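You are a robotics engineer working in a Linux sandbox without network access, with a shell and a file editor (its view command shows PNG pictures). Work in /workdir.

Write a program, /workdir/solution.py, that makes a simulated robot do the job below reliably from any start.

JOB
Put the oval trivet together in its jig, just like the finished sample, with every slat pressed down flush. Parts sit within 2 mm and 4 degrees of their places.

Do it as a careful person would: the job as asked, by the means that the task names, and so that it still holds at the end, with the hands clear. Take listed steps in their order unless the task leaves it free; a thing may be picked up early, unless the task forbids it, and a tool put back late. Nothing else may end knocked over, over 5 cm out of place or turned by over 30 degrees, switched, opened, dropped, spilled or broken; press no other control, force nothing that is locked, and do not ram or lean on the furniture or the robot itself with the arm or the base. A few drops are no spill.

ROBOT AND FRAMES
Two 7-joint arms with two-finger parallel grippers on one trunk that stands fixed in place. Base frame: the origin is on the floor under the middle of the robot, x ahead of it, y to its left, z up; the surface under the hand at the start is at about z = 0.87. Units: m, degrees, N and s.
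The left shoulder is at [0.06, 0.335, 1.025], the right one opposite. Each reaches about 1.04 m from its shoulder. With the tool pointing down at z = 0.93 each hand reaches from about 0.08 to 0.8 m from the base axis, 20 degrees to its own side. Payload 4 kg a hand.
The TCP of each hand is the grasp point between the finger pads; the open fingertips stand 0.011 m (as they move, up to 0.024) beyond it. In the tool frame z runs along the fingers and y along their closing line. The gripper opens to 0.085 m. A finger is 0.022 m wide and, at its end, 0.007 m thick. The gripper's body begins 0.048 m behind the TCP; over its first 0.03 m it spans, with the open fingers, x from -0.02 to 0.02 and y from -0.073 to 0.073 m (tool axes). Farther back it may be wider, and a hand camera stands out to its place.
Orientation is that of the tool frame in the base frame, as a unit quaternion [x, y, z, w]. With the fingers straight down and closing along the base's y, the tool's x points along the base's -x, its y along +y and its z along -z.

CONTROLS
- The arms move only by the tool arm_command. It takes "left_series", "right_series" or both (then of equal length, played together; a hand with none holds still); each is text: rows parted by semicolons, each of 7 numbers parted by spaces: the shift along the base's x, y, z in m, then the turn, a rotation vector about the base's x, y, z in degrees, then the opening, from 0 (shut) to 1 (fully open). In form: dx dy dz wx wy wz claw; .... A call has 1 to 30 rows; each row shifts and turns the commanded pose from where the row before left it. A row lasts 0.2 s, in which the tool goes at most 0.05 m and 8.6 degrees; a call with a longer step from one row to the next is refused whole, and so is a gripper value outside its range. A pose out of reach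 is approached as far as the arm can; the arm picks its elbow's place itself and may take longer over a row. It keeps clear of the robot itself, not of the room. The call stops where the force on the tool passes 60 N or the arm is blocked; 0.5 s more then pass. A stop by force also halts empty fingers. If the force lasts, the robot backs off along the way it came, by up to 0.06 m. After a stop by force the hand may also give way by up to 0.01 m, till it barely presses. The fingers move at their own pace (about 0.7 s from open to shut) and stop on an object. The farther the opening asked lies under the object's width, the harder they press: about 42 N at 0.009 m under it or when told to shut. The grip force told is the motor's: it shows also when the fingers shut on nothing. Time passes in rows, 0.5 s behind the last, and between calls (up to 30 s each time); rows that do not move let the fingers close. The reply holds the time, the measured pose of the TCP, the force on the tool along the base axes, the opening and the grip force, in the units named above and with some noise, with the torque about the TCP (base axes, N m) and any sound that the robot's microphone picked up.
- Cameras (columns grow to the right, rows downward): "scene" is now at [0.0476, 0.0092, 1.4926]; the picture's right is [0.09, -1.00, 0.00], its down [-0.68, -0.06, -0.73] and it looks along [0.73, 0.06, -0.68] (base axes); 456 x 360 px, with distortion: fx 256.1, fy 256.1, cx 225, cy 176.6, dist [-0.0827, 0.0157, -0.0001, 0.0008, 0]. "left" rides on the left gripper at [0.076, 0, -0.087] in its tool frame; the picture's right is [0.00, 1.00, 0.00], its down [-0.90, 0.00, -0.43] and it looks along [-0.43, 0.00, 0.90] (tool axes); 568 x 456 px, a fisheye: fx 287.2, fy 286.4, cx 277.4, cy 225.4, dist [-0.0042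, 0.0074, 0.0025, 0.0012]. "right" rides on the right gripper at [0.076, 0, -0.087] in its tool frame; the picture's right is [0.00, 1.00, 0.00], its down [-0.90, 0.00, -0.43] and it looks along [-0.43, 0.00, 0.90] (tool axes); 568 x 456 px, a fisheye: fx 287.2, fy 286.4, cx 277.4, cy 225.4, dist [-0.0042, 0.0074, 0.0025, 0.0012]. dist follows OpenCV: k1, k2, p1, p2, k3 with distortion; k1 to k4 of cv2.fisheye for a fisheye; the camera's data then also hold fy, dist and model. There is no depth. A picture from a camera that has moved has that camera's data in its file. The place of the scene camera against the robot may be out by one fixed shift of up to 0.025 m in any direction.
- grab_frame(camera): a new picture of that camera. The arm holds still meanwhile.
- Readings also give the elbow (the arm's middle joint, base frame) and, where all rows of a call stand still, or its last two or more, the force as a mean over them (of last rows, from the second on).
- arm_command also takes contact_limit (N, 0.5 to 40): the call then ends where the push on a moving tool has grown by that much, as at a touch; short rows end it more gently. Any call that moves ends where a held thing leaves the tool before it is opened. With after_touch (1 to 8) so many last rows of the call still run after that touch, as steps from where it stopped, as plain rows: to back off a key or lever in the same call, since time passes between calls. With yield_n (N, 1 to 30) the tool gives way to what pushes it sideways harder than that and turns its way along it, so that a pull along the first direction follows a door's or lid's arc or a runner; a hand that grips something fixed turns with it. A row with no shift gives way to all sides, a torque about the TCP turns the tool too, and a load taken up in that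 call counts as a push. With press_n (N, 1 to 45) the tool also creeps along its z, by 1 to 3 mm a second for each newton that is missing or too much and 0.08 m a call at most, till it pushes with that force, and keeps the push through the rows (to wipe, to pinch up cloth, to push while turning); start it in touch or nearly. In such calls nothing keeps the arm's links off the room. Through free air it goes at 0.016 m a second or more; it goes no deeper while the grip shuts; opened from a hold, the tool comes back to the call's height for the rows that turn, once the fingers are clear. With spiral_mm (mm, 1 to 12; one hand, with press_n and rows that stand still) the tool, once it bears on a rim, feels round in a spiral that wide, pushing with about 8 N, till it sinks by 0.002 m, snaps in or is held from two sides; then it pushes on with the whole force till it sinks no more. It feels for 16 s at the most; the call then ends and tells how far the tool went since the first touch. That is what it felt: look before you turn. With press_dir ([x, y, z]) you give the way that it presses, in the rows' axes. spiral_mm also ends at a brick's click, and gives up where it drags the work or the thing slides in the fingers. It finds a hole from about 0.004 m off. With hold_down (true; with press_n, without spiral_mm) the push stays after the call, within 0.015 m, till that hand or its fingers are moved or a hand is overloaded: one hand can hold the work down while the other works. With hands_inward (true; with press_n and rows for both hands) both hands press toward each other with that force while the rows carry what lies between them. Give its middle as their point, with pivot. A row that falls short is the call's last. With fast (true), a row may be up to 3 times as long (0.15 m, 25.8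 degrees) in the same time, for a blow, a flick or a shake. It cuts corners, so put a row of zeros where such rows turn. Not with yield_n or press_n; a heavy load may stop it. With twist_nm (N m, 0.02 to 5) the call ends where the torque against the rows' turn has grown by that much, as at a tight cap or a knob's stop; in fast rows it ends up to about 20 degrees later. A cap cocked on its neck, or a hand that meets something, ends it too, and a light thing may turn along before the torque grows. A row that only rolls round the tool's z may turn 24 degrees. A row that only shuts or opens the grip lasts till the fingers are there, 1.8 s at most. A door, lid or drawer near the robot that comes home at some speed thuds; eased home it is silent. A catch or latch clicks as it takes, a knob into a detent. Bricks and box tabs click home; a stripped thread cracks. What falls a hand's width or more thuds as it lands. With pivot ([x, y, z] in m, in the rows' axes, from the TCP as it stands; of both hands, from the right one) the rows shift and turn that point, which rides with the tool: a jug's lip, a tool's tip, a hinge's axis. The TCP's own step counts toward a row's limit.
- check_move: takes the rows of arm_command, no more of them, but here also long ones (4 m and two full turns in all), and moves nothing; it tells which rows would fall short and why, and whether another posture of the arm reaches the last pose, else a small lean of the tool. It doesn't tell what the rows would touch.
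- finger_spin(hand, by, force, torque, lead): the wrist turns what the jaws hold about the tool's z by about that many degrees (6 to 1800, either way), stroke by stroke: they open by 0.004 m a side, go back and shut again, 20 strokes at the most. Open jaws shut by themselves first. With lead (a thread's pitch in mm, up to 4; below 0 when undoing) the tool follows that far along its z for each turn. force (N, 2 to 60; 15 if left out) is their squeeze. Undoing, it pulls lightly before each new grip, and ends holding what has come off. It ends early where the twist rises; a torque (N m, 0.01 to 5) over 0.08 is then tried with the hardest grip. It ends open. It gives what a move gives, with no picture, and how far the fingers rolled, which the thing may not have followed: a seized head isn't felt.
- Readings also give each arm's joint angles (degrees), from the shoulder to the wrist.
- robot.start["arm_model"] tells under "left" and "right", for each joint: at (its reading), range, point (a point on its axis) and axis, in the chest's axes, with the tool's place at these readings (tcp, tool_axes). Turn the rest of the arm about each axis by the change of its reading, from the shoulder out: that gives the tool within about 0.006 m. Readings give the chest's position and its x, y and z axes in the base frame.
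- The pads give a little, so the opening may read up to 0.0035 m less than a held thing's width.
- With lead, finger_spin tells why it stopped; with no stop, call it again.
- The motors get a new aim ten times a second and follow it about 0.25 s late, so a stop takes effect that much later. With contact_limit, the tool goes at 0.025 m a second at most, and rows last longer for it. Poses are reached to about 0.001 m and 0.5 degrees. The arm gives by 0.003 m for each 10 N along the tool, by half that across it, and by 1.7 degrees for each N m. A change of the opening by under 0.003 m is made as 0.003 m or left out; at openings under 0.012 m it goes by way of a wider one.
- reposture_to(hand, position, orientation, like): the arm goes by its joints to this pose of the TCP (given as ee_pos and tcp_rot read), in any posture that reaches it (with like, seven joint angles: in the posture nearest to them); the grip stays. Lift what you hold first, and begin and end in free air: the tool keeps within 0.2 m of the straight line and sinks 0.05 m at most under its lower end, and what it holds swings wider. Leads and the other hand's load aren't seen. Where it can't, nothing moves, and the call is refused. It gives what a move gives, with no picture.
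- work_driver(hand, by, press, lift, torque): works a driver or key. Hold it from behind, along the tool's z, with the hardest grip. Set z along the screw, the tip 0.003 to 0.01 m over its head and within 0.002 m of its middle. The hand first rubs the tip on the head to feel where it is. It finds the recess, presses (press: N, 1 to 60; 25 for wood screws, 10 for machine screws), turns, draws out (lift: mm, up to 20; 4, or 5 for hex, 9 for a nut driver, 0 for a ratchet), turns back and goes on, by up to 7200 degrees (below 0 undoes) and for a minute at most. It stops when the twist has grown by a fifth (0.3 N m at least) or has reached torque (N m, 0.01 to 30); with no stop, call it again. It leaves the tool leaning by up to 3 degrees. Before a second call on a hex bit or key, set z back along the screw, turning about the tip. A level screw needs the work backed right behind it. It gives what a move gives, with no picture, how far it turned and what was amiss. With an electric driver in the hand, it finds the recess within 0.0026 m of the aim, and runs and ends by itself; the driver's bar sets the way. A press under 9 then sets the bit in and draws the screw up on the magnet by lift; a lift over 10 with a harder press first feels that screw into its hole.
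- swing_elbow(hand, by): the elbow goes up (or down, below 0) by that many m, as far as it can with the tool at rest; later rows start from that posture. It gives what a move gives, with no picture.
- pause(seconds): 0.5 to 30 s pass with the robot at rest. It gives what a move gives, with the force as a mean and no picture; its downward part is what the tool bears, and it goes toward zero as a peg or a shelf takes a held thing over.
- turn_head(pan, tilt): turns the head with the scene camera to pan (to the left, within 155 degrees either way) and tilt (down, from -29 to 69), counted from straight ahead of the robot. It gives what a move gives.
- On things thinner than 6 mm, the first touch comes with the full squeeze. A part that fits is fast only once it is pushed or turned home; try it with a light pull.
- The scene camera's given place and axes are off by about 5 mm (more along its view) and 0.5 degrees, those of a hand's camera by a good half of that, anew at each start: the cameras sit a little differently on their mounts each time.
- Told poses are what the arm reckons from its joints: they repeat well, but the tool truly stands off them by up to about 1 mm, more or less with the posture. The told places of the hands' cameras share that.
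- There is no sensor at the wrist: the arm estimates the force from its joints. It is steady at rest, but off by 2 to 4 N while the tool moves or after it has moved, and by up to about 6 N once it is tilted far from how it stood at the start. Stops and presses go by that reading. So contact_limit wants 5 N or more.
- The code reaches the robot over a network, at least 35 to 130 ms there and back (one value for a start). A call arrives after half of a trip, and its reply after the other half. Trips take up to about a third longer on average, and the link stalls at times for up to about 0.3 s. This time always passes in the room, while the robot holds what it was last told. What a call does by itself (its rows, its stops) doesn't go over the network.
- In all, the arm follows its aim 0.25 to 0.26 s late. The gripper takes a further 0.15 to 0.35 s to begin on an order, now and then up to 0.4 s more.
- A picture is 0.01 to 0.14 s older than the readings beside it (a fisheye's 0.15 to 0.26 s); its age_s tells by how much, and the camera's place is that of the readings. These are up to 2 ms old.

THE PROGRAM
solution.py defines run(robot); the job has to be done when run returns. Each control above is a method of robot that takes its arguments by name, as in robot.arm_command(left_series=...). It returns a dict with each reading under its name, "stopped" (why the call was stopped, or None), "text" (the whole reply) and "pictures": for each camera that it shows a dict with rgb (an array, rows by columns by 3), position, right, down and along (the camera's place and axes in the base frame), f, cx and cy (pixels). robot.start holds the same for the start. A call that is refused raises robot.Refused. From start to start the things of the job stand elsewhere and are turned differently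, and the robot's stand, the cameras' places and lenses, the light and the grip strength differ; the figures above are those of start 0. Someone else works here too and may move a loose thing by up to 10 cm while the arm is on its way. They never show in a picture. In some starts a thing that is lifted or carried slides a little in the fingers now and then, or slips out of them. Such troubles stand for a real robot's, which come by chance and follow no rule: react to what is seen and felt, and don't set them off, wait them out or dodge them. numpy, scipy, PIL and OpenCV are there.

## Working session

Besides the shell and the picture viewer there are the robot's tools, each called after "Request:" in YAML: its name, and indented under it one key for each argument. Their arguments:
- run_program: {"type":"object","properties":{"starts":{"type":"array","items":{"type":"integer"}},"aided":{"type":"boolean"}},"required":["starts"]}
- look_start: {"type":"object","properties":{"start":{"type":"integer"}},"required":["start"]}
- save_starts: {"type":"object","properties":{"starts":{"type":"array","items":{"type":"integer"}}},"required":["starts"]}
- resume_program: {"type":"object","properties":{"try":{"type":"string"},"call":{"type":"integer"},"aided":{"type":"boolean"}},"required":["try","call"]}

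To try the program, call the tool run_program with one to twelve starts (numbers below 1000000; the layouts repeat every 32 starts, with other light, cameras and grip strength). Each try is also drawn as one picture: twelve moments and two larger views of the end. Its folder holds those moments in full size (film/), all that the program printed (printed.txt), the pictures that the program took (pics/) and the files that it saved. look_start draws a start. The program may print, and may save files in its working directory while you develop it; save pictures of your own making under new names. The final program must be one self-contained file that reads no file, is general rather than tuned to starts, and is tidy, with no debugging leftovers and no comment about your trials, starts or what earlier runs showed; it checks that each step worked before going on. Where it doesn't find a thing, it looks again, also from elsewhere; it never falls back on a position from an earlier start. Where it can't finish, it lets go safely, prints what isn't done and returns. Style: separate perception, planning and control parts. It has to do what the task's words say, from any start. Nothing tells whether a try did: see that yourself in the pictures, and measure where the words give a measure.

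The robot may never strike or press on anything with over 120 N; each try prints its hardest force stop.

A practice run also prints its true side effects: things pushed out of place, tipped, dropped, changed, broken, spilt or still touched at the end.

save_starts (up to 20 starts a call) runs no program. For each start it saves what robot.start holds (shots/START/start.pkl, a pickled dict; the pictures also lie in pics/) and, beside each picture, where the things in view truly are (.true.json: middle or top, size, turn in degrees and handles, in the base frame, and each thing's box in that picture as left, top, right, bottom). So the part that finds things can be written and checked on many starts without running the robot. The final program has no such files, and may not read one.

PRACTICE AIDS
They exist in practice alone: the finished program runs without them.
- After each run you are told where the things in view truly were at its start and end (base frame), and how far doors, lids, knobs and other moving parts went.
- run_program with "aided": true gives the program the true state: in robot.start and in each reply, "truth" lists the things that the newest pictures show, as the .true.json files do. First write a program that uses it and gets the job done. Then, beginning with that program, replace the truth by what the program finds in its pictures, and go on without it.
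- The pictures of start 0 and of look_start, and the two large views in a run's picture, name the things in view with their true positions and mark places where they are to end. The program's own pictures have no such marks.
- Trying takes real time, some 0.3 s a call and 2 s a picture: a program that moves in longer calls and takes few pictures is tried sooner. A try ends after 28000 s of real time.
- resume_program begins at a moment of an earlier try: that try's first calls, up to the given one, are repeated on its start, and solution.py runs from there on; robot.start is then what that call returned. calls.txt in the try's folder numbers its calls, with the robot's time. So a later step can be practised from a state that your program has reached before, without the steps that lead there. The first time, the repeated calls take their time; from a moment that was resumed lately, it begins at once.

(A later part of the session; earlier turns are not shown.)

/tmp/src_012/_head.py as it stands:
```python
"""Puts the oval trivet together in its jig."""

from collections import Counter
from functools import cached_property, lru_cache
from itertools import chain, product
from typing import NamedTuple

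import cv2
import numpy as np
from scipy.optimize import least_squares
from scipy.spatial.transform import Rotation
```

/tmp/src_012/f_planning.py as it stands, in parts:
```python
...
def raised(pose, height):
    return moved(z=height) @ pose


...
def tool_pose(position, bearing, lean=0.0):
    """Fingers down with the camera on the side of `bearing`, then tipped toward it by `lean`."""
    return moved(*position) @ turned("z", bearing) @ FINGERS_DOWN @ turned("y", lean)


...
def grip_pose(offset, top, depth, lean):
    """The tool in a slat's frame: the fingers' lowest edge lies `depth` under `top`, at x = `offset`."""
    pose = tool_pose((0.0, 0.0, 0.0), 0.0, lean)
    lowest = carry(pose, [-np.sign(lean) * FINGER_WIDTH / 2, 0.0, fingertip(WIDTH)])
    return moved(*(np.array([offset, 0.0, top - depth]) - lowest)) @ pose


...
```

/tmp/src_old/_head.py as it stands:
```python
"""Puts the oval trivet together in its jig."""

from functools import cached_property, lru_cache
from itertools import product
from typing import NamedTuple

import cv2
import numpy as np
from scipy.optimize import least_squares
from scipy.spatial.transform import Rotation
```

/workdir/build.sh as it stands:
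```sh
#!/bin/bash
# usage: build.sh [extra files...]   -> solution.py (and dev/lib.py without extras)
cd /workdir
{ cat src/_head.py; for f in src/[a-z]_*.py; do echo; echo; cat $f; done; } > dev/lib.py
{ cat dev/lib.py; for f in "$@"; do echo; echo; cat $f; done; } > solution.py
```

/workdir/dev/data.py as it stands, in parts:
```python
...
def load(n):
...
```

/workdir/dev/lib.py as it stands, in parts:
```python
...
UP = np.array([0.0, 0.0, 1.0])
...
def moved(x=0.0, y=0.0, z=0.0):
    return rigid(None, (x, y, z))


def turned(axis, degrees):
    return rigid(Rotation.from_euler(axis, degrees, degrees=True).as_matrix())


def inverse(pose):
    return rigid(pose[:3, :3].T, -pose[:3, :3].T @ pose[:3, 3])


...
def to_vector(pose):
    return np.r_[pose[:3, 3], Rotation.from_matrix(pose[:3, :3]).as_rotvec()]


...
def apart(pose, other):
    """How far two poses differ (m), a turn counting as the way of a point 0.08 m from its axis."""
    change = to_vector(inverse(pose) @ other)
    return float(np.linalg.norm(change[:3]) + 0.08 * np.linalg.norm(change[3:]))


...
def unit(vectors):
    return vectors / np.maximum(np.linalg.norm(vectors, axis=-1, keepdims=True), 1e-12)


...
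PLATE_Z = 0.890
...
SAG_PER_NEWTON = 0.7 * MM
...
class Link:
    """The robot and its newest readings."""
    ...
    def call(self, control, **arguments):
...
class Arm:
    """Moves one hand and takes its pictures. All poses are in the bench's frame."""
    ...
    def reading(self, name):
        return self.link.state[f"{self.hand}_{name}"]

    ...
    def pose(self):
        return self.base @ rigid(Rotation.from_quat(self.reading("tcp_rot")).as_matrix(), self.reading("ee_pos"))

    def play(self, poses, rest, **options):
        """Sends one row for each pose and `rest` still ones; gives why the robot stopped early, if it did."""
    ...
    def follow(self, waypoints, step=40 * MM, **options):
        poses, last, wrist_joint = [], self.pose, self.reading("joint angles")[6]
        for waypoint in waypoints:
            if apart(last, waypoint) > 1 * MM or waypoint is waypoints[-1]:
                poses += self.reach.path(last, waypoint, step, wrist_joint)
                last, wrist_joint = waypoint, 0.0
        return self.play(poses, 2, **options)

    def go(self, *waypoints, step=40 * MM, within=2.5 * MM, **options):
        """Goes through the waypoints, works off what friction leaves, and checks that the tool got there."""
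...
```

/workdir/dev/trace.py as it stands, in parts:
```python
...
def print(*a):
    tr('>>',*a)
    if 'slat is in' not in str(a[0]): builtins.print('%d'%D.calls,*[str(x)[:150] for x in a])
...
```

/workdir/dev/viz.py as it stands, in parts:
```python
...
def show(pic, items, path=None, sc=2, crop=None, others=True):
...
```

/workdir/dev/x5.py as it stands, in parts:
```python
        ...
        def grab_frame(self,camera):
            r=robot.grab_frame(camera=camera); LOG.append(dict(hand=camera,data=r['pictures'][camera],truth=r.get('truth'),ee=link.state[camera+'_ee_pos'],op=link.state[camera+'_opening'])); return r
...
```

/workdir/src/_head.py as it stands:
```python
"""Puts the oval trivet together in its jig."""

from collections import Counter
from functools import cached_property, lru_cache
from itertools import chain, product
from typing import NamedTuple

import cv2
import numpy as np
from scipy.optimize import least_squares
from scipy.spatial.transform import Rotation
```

```bash
cd /workdir
cp -r src /tmp/src_012
cat > dev/show.sh <<'E'
#!/bin/bash
# compact trace: show.sh run_dir [pattern to drop]
grep -vE "${2:-jig  |confirm True|slat is in|held \(|as much as was asked}" /workdir/runs/$1/trace.txt | sed -e 's/ F \[[^]]*\]//; s/; the commanded pose.*//; s/stopped in row//; s/Trouble: the .* arm was stopped.*//; s/press/p/; s/cost/c/; s/tooth/t/; s/lean/l/; s/roll/r/; s/\[ */[/g' | cut -d' ' -f1,3- | tr -s ' ' | awk '{c=$1; $1=""} /^ ==/{printf "\n%s",c} {printf "%s;", substr($0,1,170)}'; echo
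E
chmod +x dev/show.sh; dev/show.sh 012_start9 | sed -E 's/ \[-?0\.0[0-9]*, [^]]*\]//g' | cut -c1-700 | awk 'NR<=24'
```

```text
 jig [659.8 0.2 890.0 0.0 0.0 0.1] [-2.9 -0.9 0.6 0.1 -0.4 0.0] [-2.5 0.2 0.6 0.0 0.2 -0.2]; survey [659.2 330.2] False gone [] new ['long maple [664.0 305.0 891.0] h90 q0', 'long maple [768.0 305.0 891.0] h90 q0', 'purpleheart [612.0 305.0 891.0] h90 q0', 'shor; survey [660.3 -329.8] False gone [] new ['long walnut [664.0 -179.0 891.0] h0 q0', 'padauk [664.0 -305.0 891.0] h0 q0', 'cherry [665.0 -263.0 891.0] h0 q0', 'cherry [665;
55 == short maple right t 17 l 35 r 0 op 26 c 0.7 from [530.5 312.8 891.0] to 0; p 20 2 [-0.6 -0.6 0.4 -0.4 -0.1 0.1]; p 15 0.4; p 40.0 0.2; p 15 0.6; p 40.0 0.4;
84 == long maple left t 17 l 25 r 6 op 26 c 0.6 from [768.1 305.0 891.0] to 1; p 20 2 [3.2 -0.9 7.1 0.1 -0.8 -1.4]; p 30 [3.1 -0.4 4.4 0.4 -1.3 -0.6]; p 20 2 [2.6 -0.5 3.9 0.3 -0.2 0.2]; p 30 [3.1 0.2 2.3 0.8 -1.0 -0.3]; p 15 7.7; p 40.0 7.6; p 15 1.6; p 40.0 1.4; p 15 7.6; p 25 2 8.1; STOP 7 (left hand): the arm was blocked; p 45 8.0; p 15 7.9; p 25 3 8.0; STOP 7 (left hand): the arm was blocked; p 45 7.9; >> Trouble: the long maple slat does not go down flush.; survey [693.8 -2.8] True gone [] new ['long maple [695.0 -3.0 907.0] h90 q0'] missing [];
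141 == long maple right t 17 l 25 r 0 op 19 c 0.5 from [694.8 -2.9 907.3] to [499.8 -0.1 882.0];
155 == long maple right t 17 l 25 r 0 op 26 c 0.1 from [498.9 0.7 882.0] to 1; p 20 2 [0.6 -0.6 1.2 -0.1 0.3 0.2]; p 15 0.3; p 40.0 0.1; p 15 0.5; p 40.0 0.3;
186 == purpleheart left t 17 l 25 r 0 op 26 c 0.9 from [612.0 304.6 891.0] to 2; p 20 2 [1.3 0.0 1.5 -0.2 0.2 0.5]; p 15 0.3; p 40.0 0.1; p 15 0.5; p 40.0 0.3;
217 == long maple left t 17 l 25 r 0 op 26 c 0.9 from [663.9 305.0 891.1] to 3; p 20 2 [-0.4 -0.2 3.2 0.1 -0.3 0.2]; p 30 [0.3 0.3 0.2 0.8 -0.6 0.2]; p 15 0.2; p 40.0 0.0; p 15 0.3; p 40.0 0.1;
247 == short maple left t 17 l 15 r 0 op 26 c 0.7 from [716.0 304.9 891.0] to 4; p 20 2 [-0.4 -0.7 0.6 0.0 0.4 0.1]; p 15 0.1; p 40.0 -0.1; p 15 -0.0; p 40.0 -0.2;
275 == padauk right t 17 l 35 r 0 op 26 c 0.4 from [664.4 -304.8 891.0] to 5; STOP 5 (right hand): the held thing left the tool; >>; survey [662.6 -140.8] True gone [] new [] missing ['padauk']; survey [659.8 0.2] True gone [] new [] missing ['padauk']; survey [660.3 -329.8] True gone [] new ['padauk [663.0 -198.0 890.0] h0 q3'] missing [];
320 == long walnut right t 17 l 35 r 0 op 26 c 0.4 from [665.1 -389.2 891.1] to 6; p 20 2 [1.1 0.5 10.0 1.1 -0.7 -0.5]; p 30 [1.4 0.8 9.0 1.5 -1.9 -0.8]; p 20 2 [1.5 -0.1 6.4 0.6 2.1 0.3]; p 30 [1.7 -0.1 5.8 0.7 1.0 0.2]; p 15 5.3; p 40.0 5.1; p 15 10.8; p 40.0 0.2; p 15 0.6; p 25 2 0.6; p 45 0.3;
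362 == cherry right t 17 l 35 r 0 op 26 c 0.4 from [664.7 -262.8 891.0] to 8; p 20 2 [1.4 0.3 7.9 -0.2 0.6 -0.1]; p 30 [2.0 0.2 6.2 0.1 -0.4 -0.3]; p 15 5.6; p 40.0 4.8; p 15 10.9; p 40.0 0.3; p 15 0.4; p 25 2 0.3; p 45 0.2;
399 == cherry right t 17 l 35 r 0 op 26 c 0.5 from [665.1 -431.0 891.1] to 9; STOP 5 (right hand): the held thing left the tool; >>; survey [664.4 -431.6] True gone [] new ['cherry [666.0 -431.0 891.0] h0 q0'] missing [];
418 == cherry right t 17 l 35 r 0 op 26 c 0.5 from [666.4 -430.8 891.0] to 9; p 20 2 [1.6 0.1 0.7 0.1 -2.7 -0.2]; p 15 0.6; p 40.0 0.4; p 15 0.5; p 40.0 0.3;
447 == short walnut right t 17 l 35 r 0 op 26 c 0.4 from [664.7 -346.8 891.0] to 10; p 20 2 [1.7 -0.0 5.9 -0.6 1.2 0.0]; p 30 [1.9 0.1 2.3 -0.1 -0.3 -0.0]; p 15 2.4; p 40.0 0.7; p 15 0.6; p 40.0 0.2;
477 == short walnut right t 17 l 35 r 18 op 26 c 1.8 from [803.9 -191.7 891.0] to 11; p 20 2 [1.0 -0.3 8.5 -0.2 1.6 0.5]; p 30 [1.5 -0.1 3.1 0.3 0.2 0.3]; p 15 2.9; p 40.0 0.7; p 15 0.5; p 40.0 0.2;
510 == long walnut left t -51 l 35 r -24 op 32 c 4.4 from [665.0 -178.0 891.0] to 7; p 20 2 [0.8 0.3 13.8 -0.4 -1.7 0.4]; p 30 [1.4 -0.0 13.2 -0.9 -2.8 0.5]; p 20 2 [0.1 -0.1 3.7 -0.3 -1.1 0.3]; p 15 0.2; p 40.0 0.0; p 15 0.3; p 40.0 -0.0;
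543 == padauk right t 17 l 35 r -6 op 38 c 5.3 from [663.1 -197.8 889.8] to [499.8 -0.1 876.0];
558 == padauk right t 17 l 35 r 0 op 38 c 4.2 from [500.1 -0.3 876.0] to [449.8 -0.2 876.0];
569 == padauk right t 17 l 35 r 0 op 38 c 4.2 from [449.7 0.1 876.0] to [499.8 -0.1 876.0];
583 == padauk right t 17 l 35 r 0 op 38 c 4.2 from [499.9 -0.5 876.0] to [449.8 -0.2 876.0];
597 == padauk right t 17 l 35 r 0 op 38 c 4.2 from [450.0 0.6 876.0] to [499.8 -0.1 876.0];
608 == padauk right t 17 l 35 r 0 op 38 c 4.2 from [500.1 -0.2 876.0] to [449.8 -0.2 876.0];
622 == padauk right t 17 l 35 r 0 op 38 c 4.2 from [449.8 -0.4 876.0] to [499.8 -0.1 876.0];
634 == padauk right t 17 l 35 r 0 op 38 c 4.2 from [500.3 0.0 876.0] to [449.8 -0.2 876.0];
```

```bash
cd /workdir; cat > dev/x6.py <<'E'
def run(robot):
    print(robot.start['left_elbow'],robot.start['left_joint angles'],robot.start['right_elbow'],robot.start['right_joint angles'])
    ims=[]
    for pan,tilt in ((125,10),(75,10),(30,0),(-75,10)):
        r=robot.turn_head(pan=pan,tilt=tilt); p=r.get('pictures',{}).get('scene') or robot.grab_frame(camera='scene')['pictures']['scene']; ims.append(p['rgb'])
    cv2.imwrite('around.png',np.vstack([np.hstack(ims[:2]),np.hstack(ims[2:])])[...,::-1])
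E
./build.sh dev/x6.py
```

```text
(no output)
```

Request:
resume_program:
  try: "012_start3"
  call: 44
  aided: true

```text
start 3: the program ran to its end; ended at 90 s after 8 calls; force stops 0; side effects: none; picture: runs/013_start3/film.png
truly, at the start (base frame, m): short maple trivet slat middle [0.427, 0.226, 0.891], turned -81.0 degrees; purpleheart trivet slat middle [0.478, 0.234, 0.891], turned -81.0 degrees; long maple trivet slat middle [0.53, 0.242, 0.891], turned -81.0 degrees; short maple trivet slat middle [0.581, 0.25, 0.891], turned -81.0 degrees; long maple trivet slat middle [0.632, 0.258, 0.891], turned -81.0 degrees; long walnut trivet slat middle [0.561, -0.277, 0.891], turned -1.0 degrees; short walnut trivet slat middle [0.648, -0.317, 0.891], turned 178.0 degrees; cherry trivet slat middle [0.56, -0.361, 0.891], turned -1.0 degrees; padauk trivet slat middle [0.56, -0.403, 0.891], turned -1.0 degrees; short walnut trivet slat middle [0.559, -0.445, 0.891], turned -1.0 degrees; long walnut trivet slat middle [0.559, -0.487, 0.891], turned -1.0 degrees; cherry trivet slat middle [0.558, -0.529, 0.891], turned -1.0 degrees; first trivet parts board middle [0.53, 0.242, 0.877], turned -81.0 degrees; trivet jig middle [0.56, -0.1, 0.884], turned -90.0 degrees; second trivet parts board middle [0.56, -0.403, 0.877], turned -91.0 degrees; finished sample middle [0.803, -0.063, 0.99], turned -90.0 degrees
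truly, at the end (base frame, m): short maple trivet slat middle [0.427, 0.226, 0.891], turned -81.0 degrees; purpleheart trivet slat middle [0.478, 0.234, 0.891], turned -81.0 degrees; long maple trivet slat middle [0.53, 0.242, 0.891], turned -81.0 degrees; short maple trivet slat middle [0.581, 0.25, 0.891], turned -81.0 degrees; long maple trivet slat middle [0.632, 0.258, 0.891], turned -81.0 degrees; long walnut trivet slat middle [0.561, -0.277, 0.891], turned -1.0 degrees; short walnut trivet slat middle [0.648, -0.317, 0.891], turned 178.0 degrees; cherry trivet slat middle [0.56, -0.361, 0.891], turned -1.0 degrees; padauk trivet slat middle [0.56, -0.403, 0.891], turned -1.0 degrees; short walnut trivet slat middle [0.559, -0.445, 0.891], turned -1.0 degrees; long walnut trivet slat middle [0.559, -0.487, 0.891], turned -1.0 degrees; cherry trivet slat middle [0.558, -0.529, 0.891], turned -1.0 degrees; first trivet parts board middle [0.53, 0.242, 0.877], turned -81.0 degrees; second trivet parts board middle [0.56, -0.403, 0.877], turned -91.0 degrees; wooden mallet middle [0.598, -0.61, 0.89], turned -88.0 degrees; glue bottle middle [0.77, 0.55, 0.959], turned -70.0 degrees
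[0.028, 0.5659, 1.3721] [-94.2, 35.1, -114.2, 110.7, 35.9, 69.1, -6.8] [0.096, -0.3321, 1.4438] [8.8, 4.1, 46.8, 98.1, -13.4, 78.2, 85.6]
```

View /workdir/runs/013_start3/around.png

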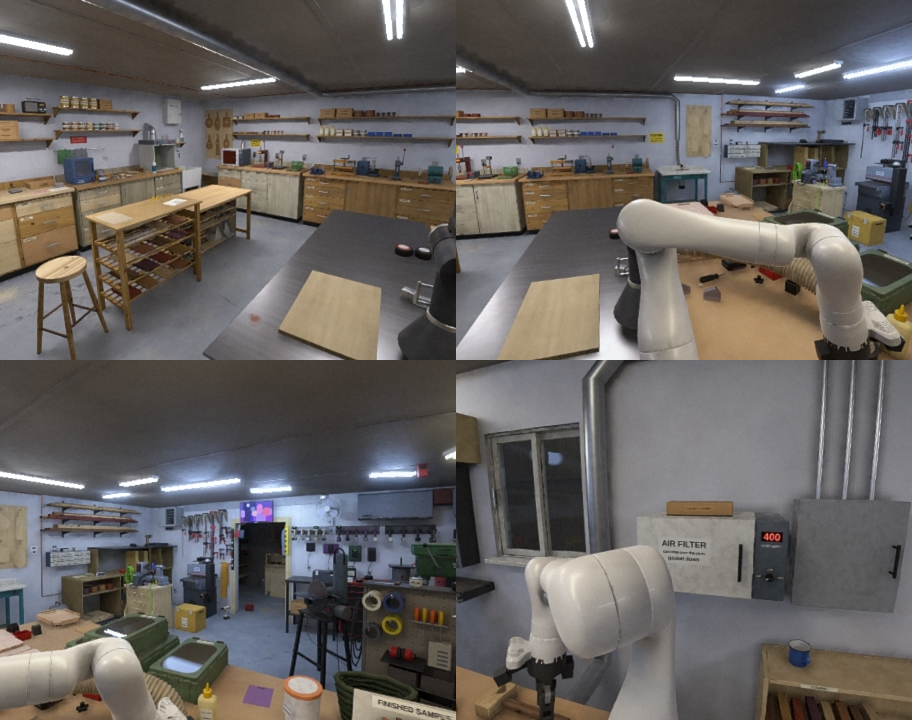

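```bash
cd /workdir; python3 - <<'E'
import pickle,numpy as np
np.set_printoptions(precision=3,suppress=True,linewidth=150)
st=pickle.load(open('shots/3/start.pkl','rb'))
for k,v in st['arm_model']['left'].items(): print(k,np.array(v).tolist())
print(st['left_joint angles'],st['right_joint angles'],st['arm_model']['right']['range'])
E
grep -E "^(8[4-9]|9[0-9]|10[0-2]) " runs/012_start9/trace.txt | cut -c1-150;  grep -E "^(32[0-9]|33[0-9]) " runs/012_start9/trace.txt | cut -c1-150; grep -h "held" runs/012_start9/trace.txt | grep -v STOP | grep -v Trouble | cut -c1-120 | awk 'NR%2==0'
```

```text
at [6.68, 19.05, -30.68, 77.67, 9.61, 85.82, 143.31]
range [[-175.0, 175.0], [-126.0, 126.0], [-175.0, 175.0], [2.0, 145.0], [-175.0, 175.0], [-117.0, 117.0], [-175.0, 175.0]]
point [[0.06, 0.33, -0.1284], [0.0606, 0.3353, 0.0], [0.1296, 0.3337, 0.1989], [0.1941, 0.3206, 0.3988], [0.3572, 0.1914, 0.3847], [0.4418, 0.1281, 0.3771], [0.4417, 0.1279, 0.2096]]
axis [[0.0, 0.0, -1.0], [0.1164, 0.9932, 0.0], [0.3242, -0.038, 0.9452], [0.5791, 0.7981, -0.1666], [0.8, -0.5956, -0.0724], [0.5972, 0.8021, 0.0], [0.0003, -0.0002, -1.0]]
slides [False, False, False, False, False, False, False]
tcp [0.4418, 0.1279, 0.0676]
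tool_axes [[-1.0, -0.0004, -0.0003], [-0.0004, 1.0, -0.0002], [0.0003, -0.0002, -1.0]]
[6.7, 19.1, -30.7, 77.7, 9.6, 85.8, 143.3] [122.0, -29.6, 72.4, 91.2, 28.3, 97.6, 131.9] [[-175.0, 175.0], [-126.0, 126.0], [-175.0, 175.0], [2.0, 145.0], [-175.0, 175.0], [-117.0, 117.0], [-175.0, 175.0]]
84 156s >> The short maple slat is in (1 of 12).
84 156s == long maple left tooth 17 lean 25 roll 6 op 26 cost 0.6 from [768.1 305.0 891.0] to 1
87 166s   confirm True (0.84 0.79 244) [ 0.3 -0.3  0.4 -0.9 -0.2 -0.1] true-est [-0.3 -0.6 -0.4]
93 176s   held (0.79 0.71 128)  [-0.3 -0.3  0.5  0.1 -0.2 -0.1] true-est [ 0.6 -0.3 -1.1]
93 176s   jig  (0.91 0.89 266) [ 0.5  0.1  0.5  0.1  0.1 -0.2]
95 179s   held (0.42 0.38 126) WIDE [ -0.4   0.0 -11.6   0.1  -1.1   0.0] true-est [ 0.6  0.2 -0.6]
95 179s   jig  (0.89 0.86 291) [ 0.3  0.2  0.3  0.0  0.0 -0.2]
100 202s    press 20 2 [ 3.2 -0.9  7.1  0.1 -0.8 -1.4] F [-2.0 -2.9  8.5]  [-0.0007, -0.0002, -0.0015]
101 204s    press 30  [ 3.1 -0.4  4.4  0.4 -1.3 -0.6] F [-6.9  2.2 27.8]
320 726s survey [ 660.3 -329.8] True gone [] new ['padauk [ 663.0 -198.0  890.0] h0 q3'] missing []
320 726s == long walnut right tooth 17 lean 35 roll 0 op 26 cost 0.4 from [ 665.1 -389.2  891.1] to 6
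322 749s   confirm True (0.86 1.00 104) [-0.0  0.3 -0.1  0.0  0.0  0.1] true-est [-0.1 -0.2  0.1]
329 762s   held (0.88 1.00 51)  [-0.2 -0.2 -0.1  0.0  0.0 -0.1] true-est [ 0.3 -0.4 -0.5]
329 762s   jig  (0.85 0.83 699) [ 0.4 -0.2  0.4 -0.0  0.0 -0.0]
331 764s   held (0.90 1.00 52)  [ 0.2 -0.1 -0.1  0.0  0.0  0.2] true-est [-0.1 -0.2 -0.5]
331 764s   jig  (0.88 0.86 694) [ 0.2 -0.2  0.4 -0.0  0.1 -0.0]
336 774s    press 20 2 [ 1.1  0.5 10.0  1.1 -0.7 -0.5] F [ 0.0 -0.8  1.5]  [0.0003, -0.0003, -0.0096]
337 776s    press 30  [ 1.4  0.8  9.0  1.5 -1.9 -0.8] F [-9.6 -5.7 29.2]
339 789s    press 20 2 [ 1.5 -0.1  6.4  0.6  2.1  0.3] F [ 0.5 -0.3  0.4]  [0.0018, 0.0001, -0.0028]
68 125s   held (0.92 0.91 91)  [-0.0 -0.0  0.1 -0.0  0.1 -0.0] true-est [-0.2 -0.1 -0.3]
95 179s   held (0.42 0.38 126) WIDE [ -0.4   0.0 -11.6   0.1  -1.1   0.0] true-est [ 0.6  0.2 -0.6]
168 393s   held (0.84 0.73 129)  [-0.0 -0.0 -0.5  0.1 -0.2  0.1] true-est [-0.3 -0.1 -1.5]
198 457s   held (0.83 0.71 132)  [-0.1 -0.0 -0.0 -0.1 -0.1 -0.1] true-est [-0.8  0.4 -2.0]
228 530s   held (0.84 0.75 126)  [-0.1 -0.0 -0.0 -0.0 -0.1  0.1] true-est [ 1.0  0.8 -1.1]
258 599s   held (0.83 0.81 98)  [ 0.0 -0.2 -0.0 -0.0  0.1  0.2] true-est [ 0.1 -0.0 -0.6]
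331 764s   held (0.90 1.00 52)  [ 0.2 -0.1 -0.1  0.0  0.0  0.2] true-est [-0.1 -0.2 -0.5]
372 862s   held (0.96 1.00 46)  [-0.1 -0.1  0.0  0.0  0.0  0.1] true-est [ 0.4 -0.2 -0.5]
428 976s   held (0.96 1.00 46)  [ 0.1  0.0 -0.1 -0.0  0.0  0.0] true-est [-0.4 -0.1 -0.8]
457 1030s   held (0.97 1.00 31)  [0.0 0.0 0.0 0.0 0.0 0.0] true-est [ 0.2 -0.4 -1.6]
488 1092s   held (0.96 1.00 23)  [-0.1  0.1 -0.1  0.0  0.0  0.1] true-est [ 0.3 -0.2  0.3]
522 1172s   held (0.95 0.50 92) WIDE [-0.0  0.2  0.9 -0.0 -0.8  0.1] true-est [ 0.6 -0.1 -1.3]
```

```bash
cd /workdir
cat > dev/x7.py <<'E'
np.set_printoptions(precision=1,suppress=True,linewidth=170,floatmode='fixed')
def run(robot):
    link=Link(robot); link.state['arm_model']=MODEL; A={h:Arm(link,h) for h in ('left','right')}; out=open('out.txt','w')
    def p(*a): print(*a,file=out,flush=True)
    L=A['left']; p('elbow',np.array(L.reading('elbow'))*1000)
    T=L.pose; r=link.call('swing_elbow',hand='left',by=0.1); p('swung',np.array(L.reading('elbow'))*1000,L.reading('joint angles'),apart(T,L.pose),r.get('stopped'),r['clock'])
    for h,x,y,b,le in (('right',0.56,-0.05,0,35),('right',0.62,-0.14,0,25),('right',0.60,-0.05,90,45),('left',0.62,-0.1,-90,25),('left',0.52,-0.05,-90,25)):
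        a=A[h]
        for o in A.values():
            if o is not a: o.go(raised(o.pose,0.03),tool_pose((0.42,o.reach.side*0.45,1.05),-o.reach.side*45,10),within=0.02)
        P=moved(x,y,PLATE_Z)@turned('z',b)@grip_pose(0,0,0,le); a.wanted_opening=0.0
        a.go(raised(P,0.08),within=0.02); rad=unit((P[:3,3]-a.reach.shoulder)*[1,1,0]); side=np.cross(UP,rad)
        p(h,x,y,b,le,'elbow',np.array(a.reading('elbow'))*1000,a.reading('joint angles'))
        for tilt,kw in ((0,{}),(0.15,{}),(0.3,{}),(0,dict(yield_n=3))):
            a.go(raised(P,0.01),step=0.015); a.go(raised(P,0.002),step=0.003,within=0.001); T=a.pose; F0=np.array(a.reading('ft_force'))
            try: s=a.play([],8,press_n=25,press_dir=list(unit(-UP-tilt*rad)),**kw)
            except Mishap as e: p(e); continue
            F=np.array(a.reading('ft_force')); d=(a.pose[:3,3]-T[:3,3])*1000
            p('  ',tilt,kw,'F rad %.1f side %.1f z %.1f'%(F@rad,F@side,F[2]),'moved rad %.1f side %.1f z %.1f'%(d@rad,d@side,d[2]),'rot',np.degrees(to_vector(inverse(T)@a.pose)[3:]),s and s[:60])
            a.follow([moved(*(unit(UP+tilt*rad)*a.load*SAG_PER_NEWTON))@a.pose],0.012)
        a.go(raised(P,0.08))
E
python3 - <<'E'
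import pickle,numpy as np
st=pickle.load(open('/workdir/shots/3/start.pkl','rb'))
m={h:{k:np.array(v).tolist() for k,v in st['arm_model'][h].items()} for h in ('left','right')}
open('/workdir/dev/model.py','w').write('MODEL='+repr(m)+'\n')
E
sed -i "s/np.linalg.norm(model\[\"tcp\"\] - points\[5\])/np.linalg.norm(np.array(model[\"tcp\"]) - points[5])/" src/f_planning.py
./build.sh dev/model.py dev/x7.py
```

```text
(no output)
```

Request:
resume_program:
  try: "012_start3"
  call: 44
  aided: true

```text
start 3: the program ran to its end; ended at 273 s after 118 calls; force stops 0; side effects: none; picture: runs/014_start3/film.png
truly, at the start (base frame, m): short maple trivet slat middle [0.427, 0.226, 0.891], turned -81.0 degrees; purpleheart trivet slat middle [0.478, 0.234, 0.891], turned -81.0 degrees; long maple trivet slat middle [0.53, 0.242, 0.891], turned -81.0 degrees; short maple trivet slat middle [0.581, 0.25, 0.891], turned -81.0 degrees; long maple trivet slat middle [0.632, 0.258, 0.891], turned -81.0 degrees; long walnut trivet slat middle [0.561, -0.277, 0.891], turned -1.0 degrees; short walnut trivet slat middle [0.648, -0.317, 0.891], turned 178.0 degrees; cherry trivet slat middle [0.56, -0.361, 0.891], turned -1.0 degrees; padauk trivet slat middle [0.56, -0.403, 0.891], turned -1.0 degrees; short walnut trivet slat middle [0.559, -0.445, 0.891], turned -1.0 degrees; long walnut trivet slat middle [0.559, -0.487, 0.891], turned -1.0 degrees; cherry trivet slat middle [0.558, -0.529, 0.891], turned -1.0 degrees; first trivet parts board middle [0.53, 0.242, 0.877], turned -81.0 degrees; trivet jig middle [0.56, -0.1, 0.884], turned -90.0 degrees; second trivet parts board middle [0.56, -0.403, 0.877], turned -91.0 degrees; finished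 sample middle [0.803, -0.063, 0.99], turned -90.0 degrees
truly, at the end (base frame, m): short maple trivet slat middle [0.427, 0.226, 0.891], turned -81.0 degrees; purpleheart trivet slat middle [0.478, 0.234, 0.891], turned -81.0 degrees; long maple trivet slat middle [0.53, 0.242, 0.891], turned -81.0 degrees; short maple trivet slat middle [0.581, 0.25, 0.891], turned -81.0 degrees; long maple trivet slat middle [0.632, 0.258, 0.891], turned -81.0 degrees; long walnut trivet slat middle [0.561, -0.277, 0.891], turned -1.0 degrees; short walnut trivet slat middle [0.648, -0.317, 0.891], turned 178.0 degrees; cherry trivet slat middle [0.56, -0.361, 0.891], turned -1.0 degrees; padauk trivet slat middle [0.56, -0.403, 0.891], turned -1.0 degrees; short walnut trivet slat middle [0.559, -0.445, 0.891], turned -1.0 degrees; long walnut trivet slat middle [0.559, -0.487, 0.891], turned -1.0 degrees; cherry trivet slat middle [0.558, -0.529, 0.891], turned -1.0 degrees; trivet jig middle [0.56, -0.1, 0.884], turned -90.0 degrees; second trivet parts board middle [0.56, -0.403, 0.877], turned -91.0 degrees; finished sample middle [0.803, -0.063, 0.99], turned -90.0 degrees; first trivet parts board middle [0.53, 0.242, 0.877], turned -81.0 degrees
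```

```bash
cd /workdir; cat runs/014_start3/out.txt
```

```text
elbow [  28.0  565.9 1372.1]
swung [   4.0  385.1 1437.9] [-124.7, 11.4, -113.9, 110.8, 3.4, 58.0, 31.5] 0.00046970712884920396 None 83.8
right 0.56 -0.05 0 35 elbow [ 121.0 -148.2 1399.1] [73.7, 26.4, 46.8, 101.0, 0.3, 30.6, -35.2]
   0 {} F rad -8.3 side -2.4 z 24.7 moved rad 0.4 side 0.3 z -2.2 rot [0.3 0.0 0.2] None
   0.15 {} F rad -5.4 side -2.4 z 26.1 moved rad -0.6 side 0.5 z -2.0 rot [0.3 0.7 0.3] None
   0.3 {} F rad -3.0 side -2.5 z 27.5 moved rad -2.6 side -0.0 z -2.1 rot [0.5 1.1 0.3] None
   0 {'yield_n': 3} F rad -2.5 side -2.7 z 25.5 moved rad -0.6 side 0.4 z -1.4 rot [0.5 1.0 0.4] None
right 0.62 -0.14 0 25 elbow [ 202.9 -194.0 1396.9] [45.4, 27.4, 33.0, 89.4, -10.0, 43.2, -12.7]
   0 {} F rad -10.0 side -0.1 z 25.1 moved rad 0.7 side 0.4 z -2.1 rot [-0.1  0.2 -0.0] None
   0.15 {} F rad -4.9 side -0.7 z 25.6 moved rad -0.5 side 0.2 z -2.0 rot [0.5 0.6 0.2] None
   0.3 {} F rad -2.1 side -1.9 z 26.8 moved rad -1.5 side 0.2 z -1.3 rot [0.4 1.3 0.2] None
   0 {'yield_n': 3} F rad -1.5 side -0.7 z 25.5 moved rad 0.0 side 0.1 z -2.2 rot [-0.3  0.5 -0.1] None
right 0.6 -0.05 90 45 elbow [ 332.0 -374.0 1343.1] [-7.9, 41.2, -24.4, 77.1, -33.2, 60.4, 95.6]
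   0 {} F rad -9.2 side -0.7 z 24.4 moved rad 0.1 side -0.3 z -1.8 rot [-0.6  0.9 -0.3] None
   0.15 {} F rad -3.6 side -4.1 z 25.6 moved rad -0.2 side -0.4 z -2.0 rot [-0.1  0.8 -0.0] None
   0.3 {} F rad 1.7 side 0.0 z 26.4 moved rad -0.7 side -0.8 z -2.5 rot [-0.7  0.9 -0.6] None
   0 {'yield_n': 3} F rad -1.7 side -2.1 z 25.3 moved rad 0.2 side -0.4 z -3.0 rot [-0.0  0.8 -0.1] None
left 0.62 -0.1 -90 25 elbow [ 410.1  264.9 1249.9] [11.8, 58.3, -57.5, 43.3, 28.8, 75.5, 44.4]
   0 {} F rad -5.2 side 0.3 z 25.5 moved rad -0.4 side -0.2 z -1.9 rot [0.4 0.6 0.2] None
   0.15 {} F rad -0.7 side -0.8 z 25.9 moved rad -0.3 side 0.0 z -1.8 rot [0.8 0.7 0.3] None
   0.3 {} F rad 6.1 side -3.4 z 24.6 moved rad -0.3 side -0.2 z -2.1 rot [1.1 1.0 1.0] None
   0 {'yield_n': 3} F rad -1.5 side 0.9 z 24.3 moved rad 0.2 side -0.1 z -2.5 rot [0.6 0.8 0.2] None
left 0.52 -0.05 -90 25 elbow [ 357.9  345.0 1321.9] [-1.2, 45.9, -61.0, 74.8, 24.4, 61.0, 37.7]
   0 {} F rad -6.9 side -0.7 z 24.5 moved rad 0.0 side 0.3 z -1.8 rot [0.2 0.2 0.2] None
   0.15 {} F rad -1.8 side 0.1 z 25.3 moved rad -0.1 side 0.1 z -2.5 rot [0.6 0.3 0.2] None
   0.3 {} F rad -0.4 side -1.7 z 26.3 moved rad -0.6 side -0.2 z -1.8 rot [0.9 0.6 0.3] None
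   0 {'yield_n': 3} F rad -1.5 side 0.7 z 24.5 moved rad 1.2 side -0.0 z -2.3 rot [-0.8 -1.1  0.4] None
```

```bash
cd /workdir
python3 - <<'E'
import pickle,numpy as np
for n in (9,4):
  L=pickle.load(open(f'runs/012_start{n}/log.pkl','rb')); last={}
  for l in L:
    for t in l['truth'] or []:
        if 'slat' in t['name'] and t['centre'][2]>0.9 and t['centre'][2]<0.912 and abs(t['yaw']%180-90)>80:
            k=(t['name'][:12],round(t['centre'][1]/0.017)); v=t['centre'][2]
            if last.get(k)!=v: print(n,l['call'],k[0],t['centre'],{a:b for a,b in t.items() if a not in('name','centre','size','box','yaw')},end=' | ')
            last[k]=v
  print()
E
```

```text
9 364 long walnut  [0.661, -0.034, 0.902] {'tilt': 0, 'foot_top_z': [0.89, 0.914]} | 9 401 cherry trive [0.66, -0.068, 0.902] {'tilt': 0, 'foot_top_z': [0.89, 0.914]} | 9 449 cherry trive [0.66, 0.068, 0.902] {'tilt': 0, 'foot_top_z': [0.89, 0.914]} | 9 479 cherry trive [0.66, -0.068, 0.903] {'tilt': 0, 'foot_top_z': [0.89, 0.915]} | 9 479 short walnut [0.661, -0.102, 0.902] {'tilt': 0, 'foot_top_z': [0.89, 0.914]} | 9 513 short walnut [0.661, 0.102, 0.902] {'tilt': 0, 'foot_top_z': [0.89, 0.914]} | 9 513 cherry trive [0.661, -0.068, 0.902] {'tilt': 0, 'foot_top_z': [0.89, 0.915]} | 9 513 short walnut [0.66, -0.102, 0.905] {'tilt': 3, 'foot_top_z': [0.89, 0.919]} | 9 546 long walnut  [0.661, 0.034, 0.902] {'tilt': 0, 'foot_top_z': [0.89, 0.914]} | 9 546 short walnut [0.66, -0.102, 0.904] {'tilt': 2, 'foot_top_z': [0.89, 0.918]} | 
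4 238 padauk trive [0.66, -0.05, 0.902] {'tilt': 0, 'foot_top_z': [0.89, 0.914]} | 4 282 long walnut  [0.661, -0.084, 0.902] {'tilt': 0, 'foot_top_z': [0.89, 0.914]} | 4 313 long walnut  [0.66, -0.016, 0.902] {'tilt': 0, 'foot_top_z': [0.89, 0.914]} | 4 346 long walnut  [0.66, -0.084, 0.903] {'tilt': 1, 'foot_top_z': [0.89, 0.917]} | 4 346 cherry trive [0.66, -0.118, 0.902] {'tilt': 0, 'foot_top_z': [0.89, 0.914]} | 4 346 padauk trive [0.66, -0.05, 0.903] {'tilt': 1, 'foot_top_z': [0.89, 0.917]} | 4 346 long walnut  [0.66, -0.016, 0.904] {'tilt': 1, 'foot_top_z': [0.89, 0.917]} | 4 377 long walnut  [0.66, -0.084, 0.904] {'tilt': 1, 'foot_top_z': [0.89, 0.918]} | 4 377 padauk trive [0.66, -0.05, 0.904] {'tilt': 1, 'foot_top_z': [0.89, 0.917]} | 4 377 cherry trive [0.66, 0.018, 0.902] {'tilt': 0, 'foot_top_z': [0.89, 0.914]} | 4 404 long walnut  [0.66, -0.084, 0.903] {'tilt': 1, 'foot_top_z': [0.89, 0.917]} | 4 404 short walnut [0.66, -0.152, 0.902] {'tilt': 0, 'foot_top_z': [0.89, 0.914]} | 4 404 padauk trive [0.66, -0.05, 0.903] {'tilt': 1, 'foot_top_z': [0.89, 0.916]} | 4 404 long walnut  [0.66, -0.016, 0.903] {'tilt': 1, 'foot_top_z': [0.89, 0.916]} | 
```

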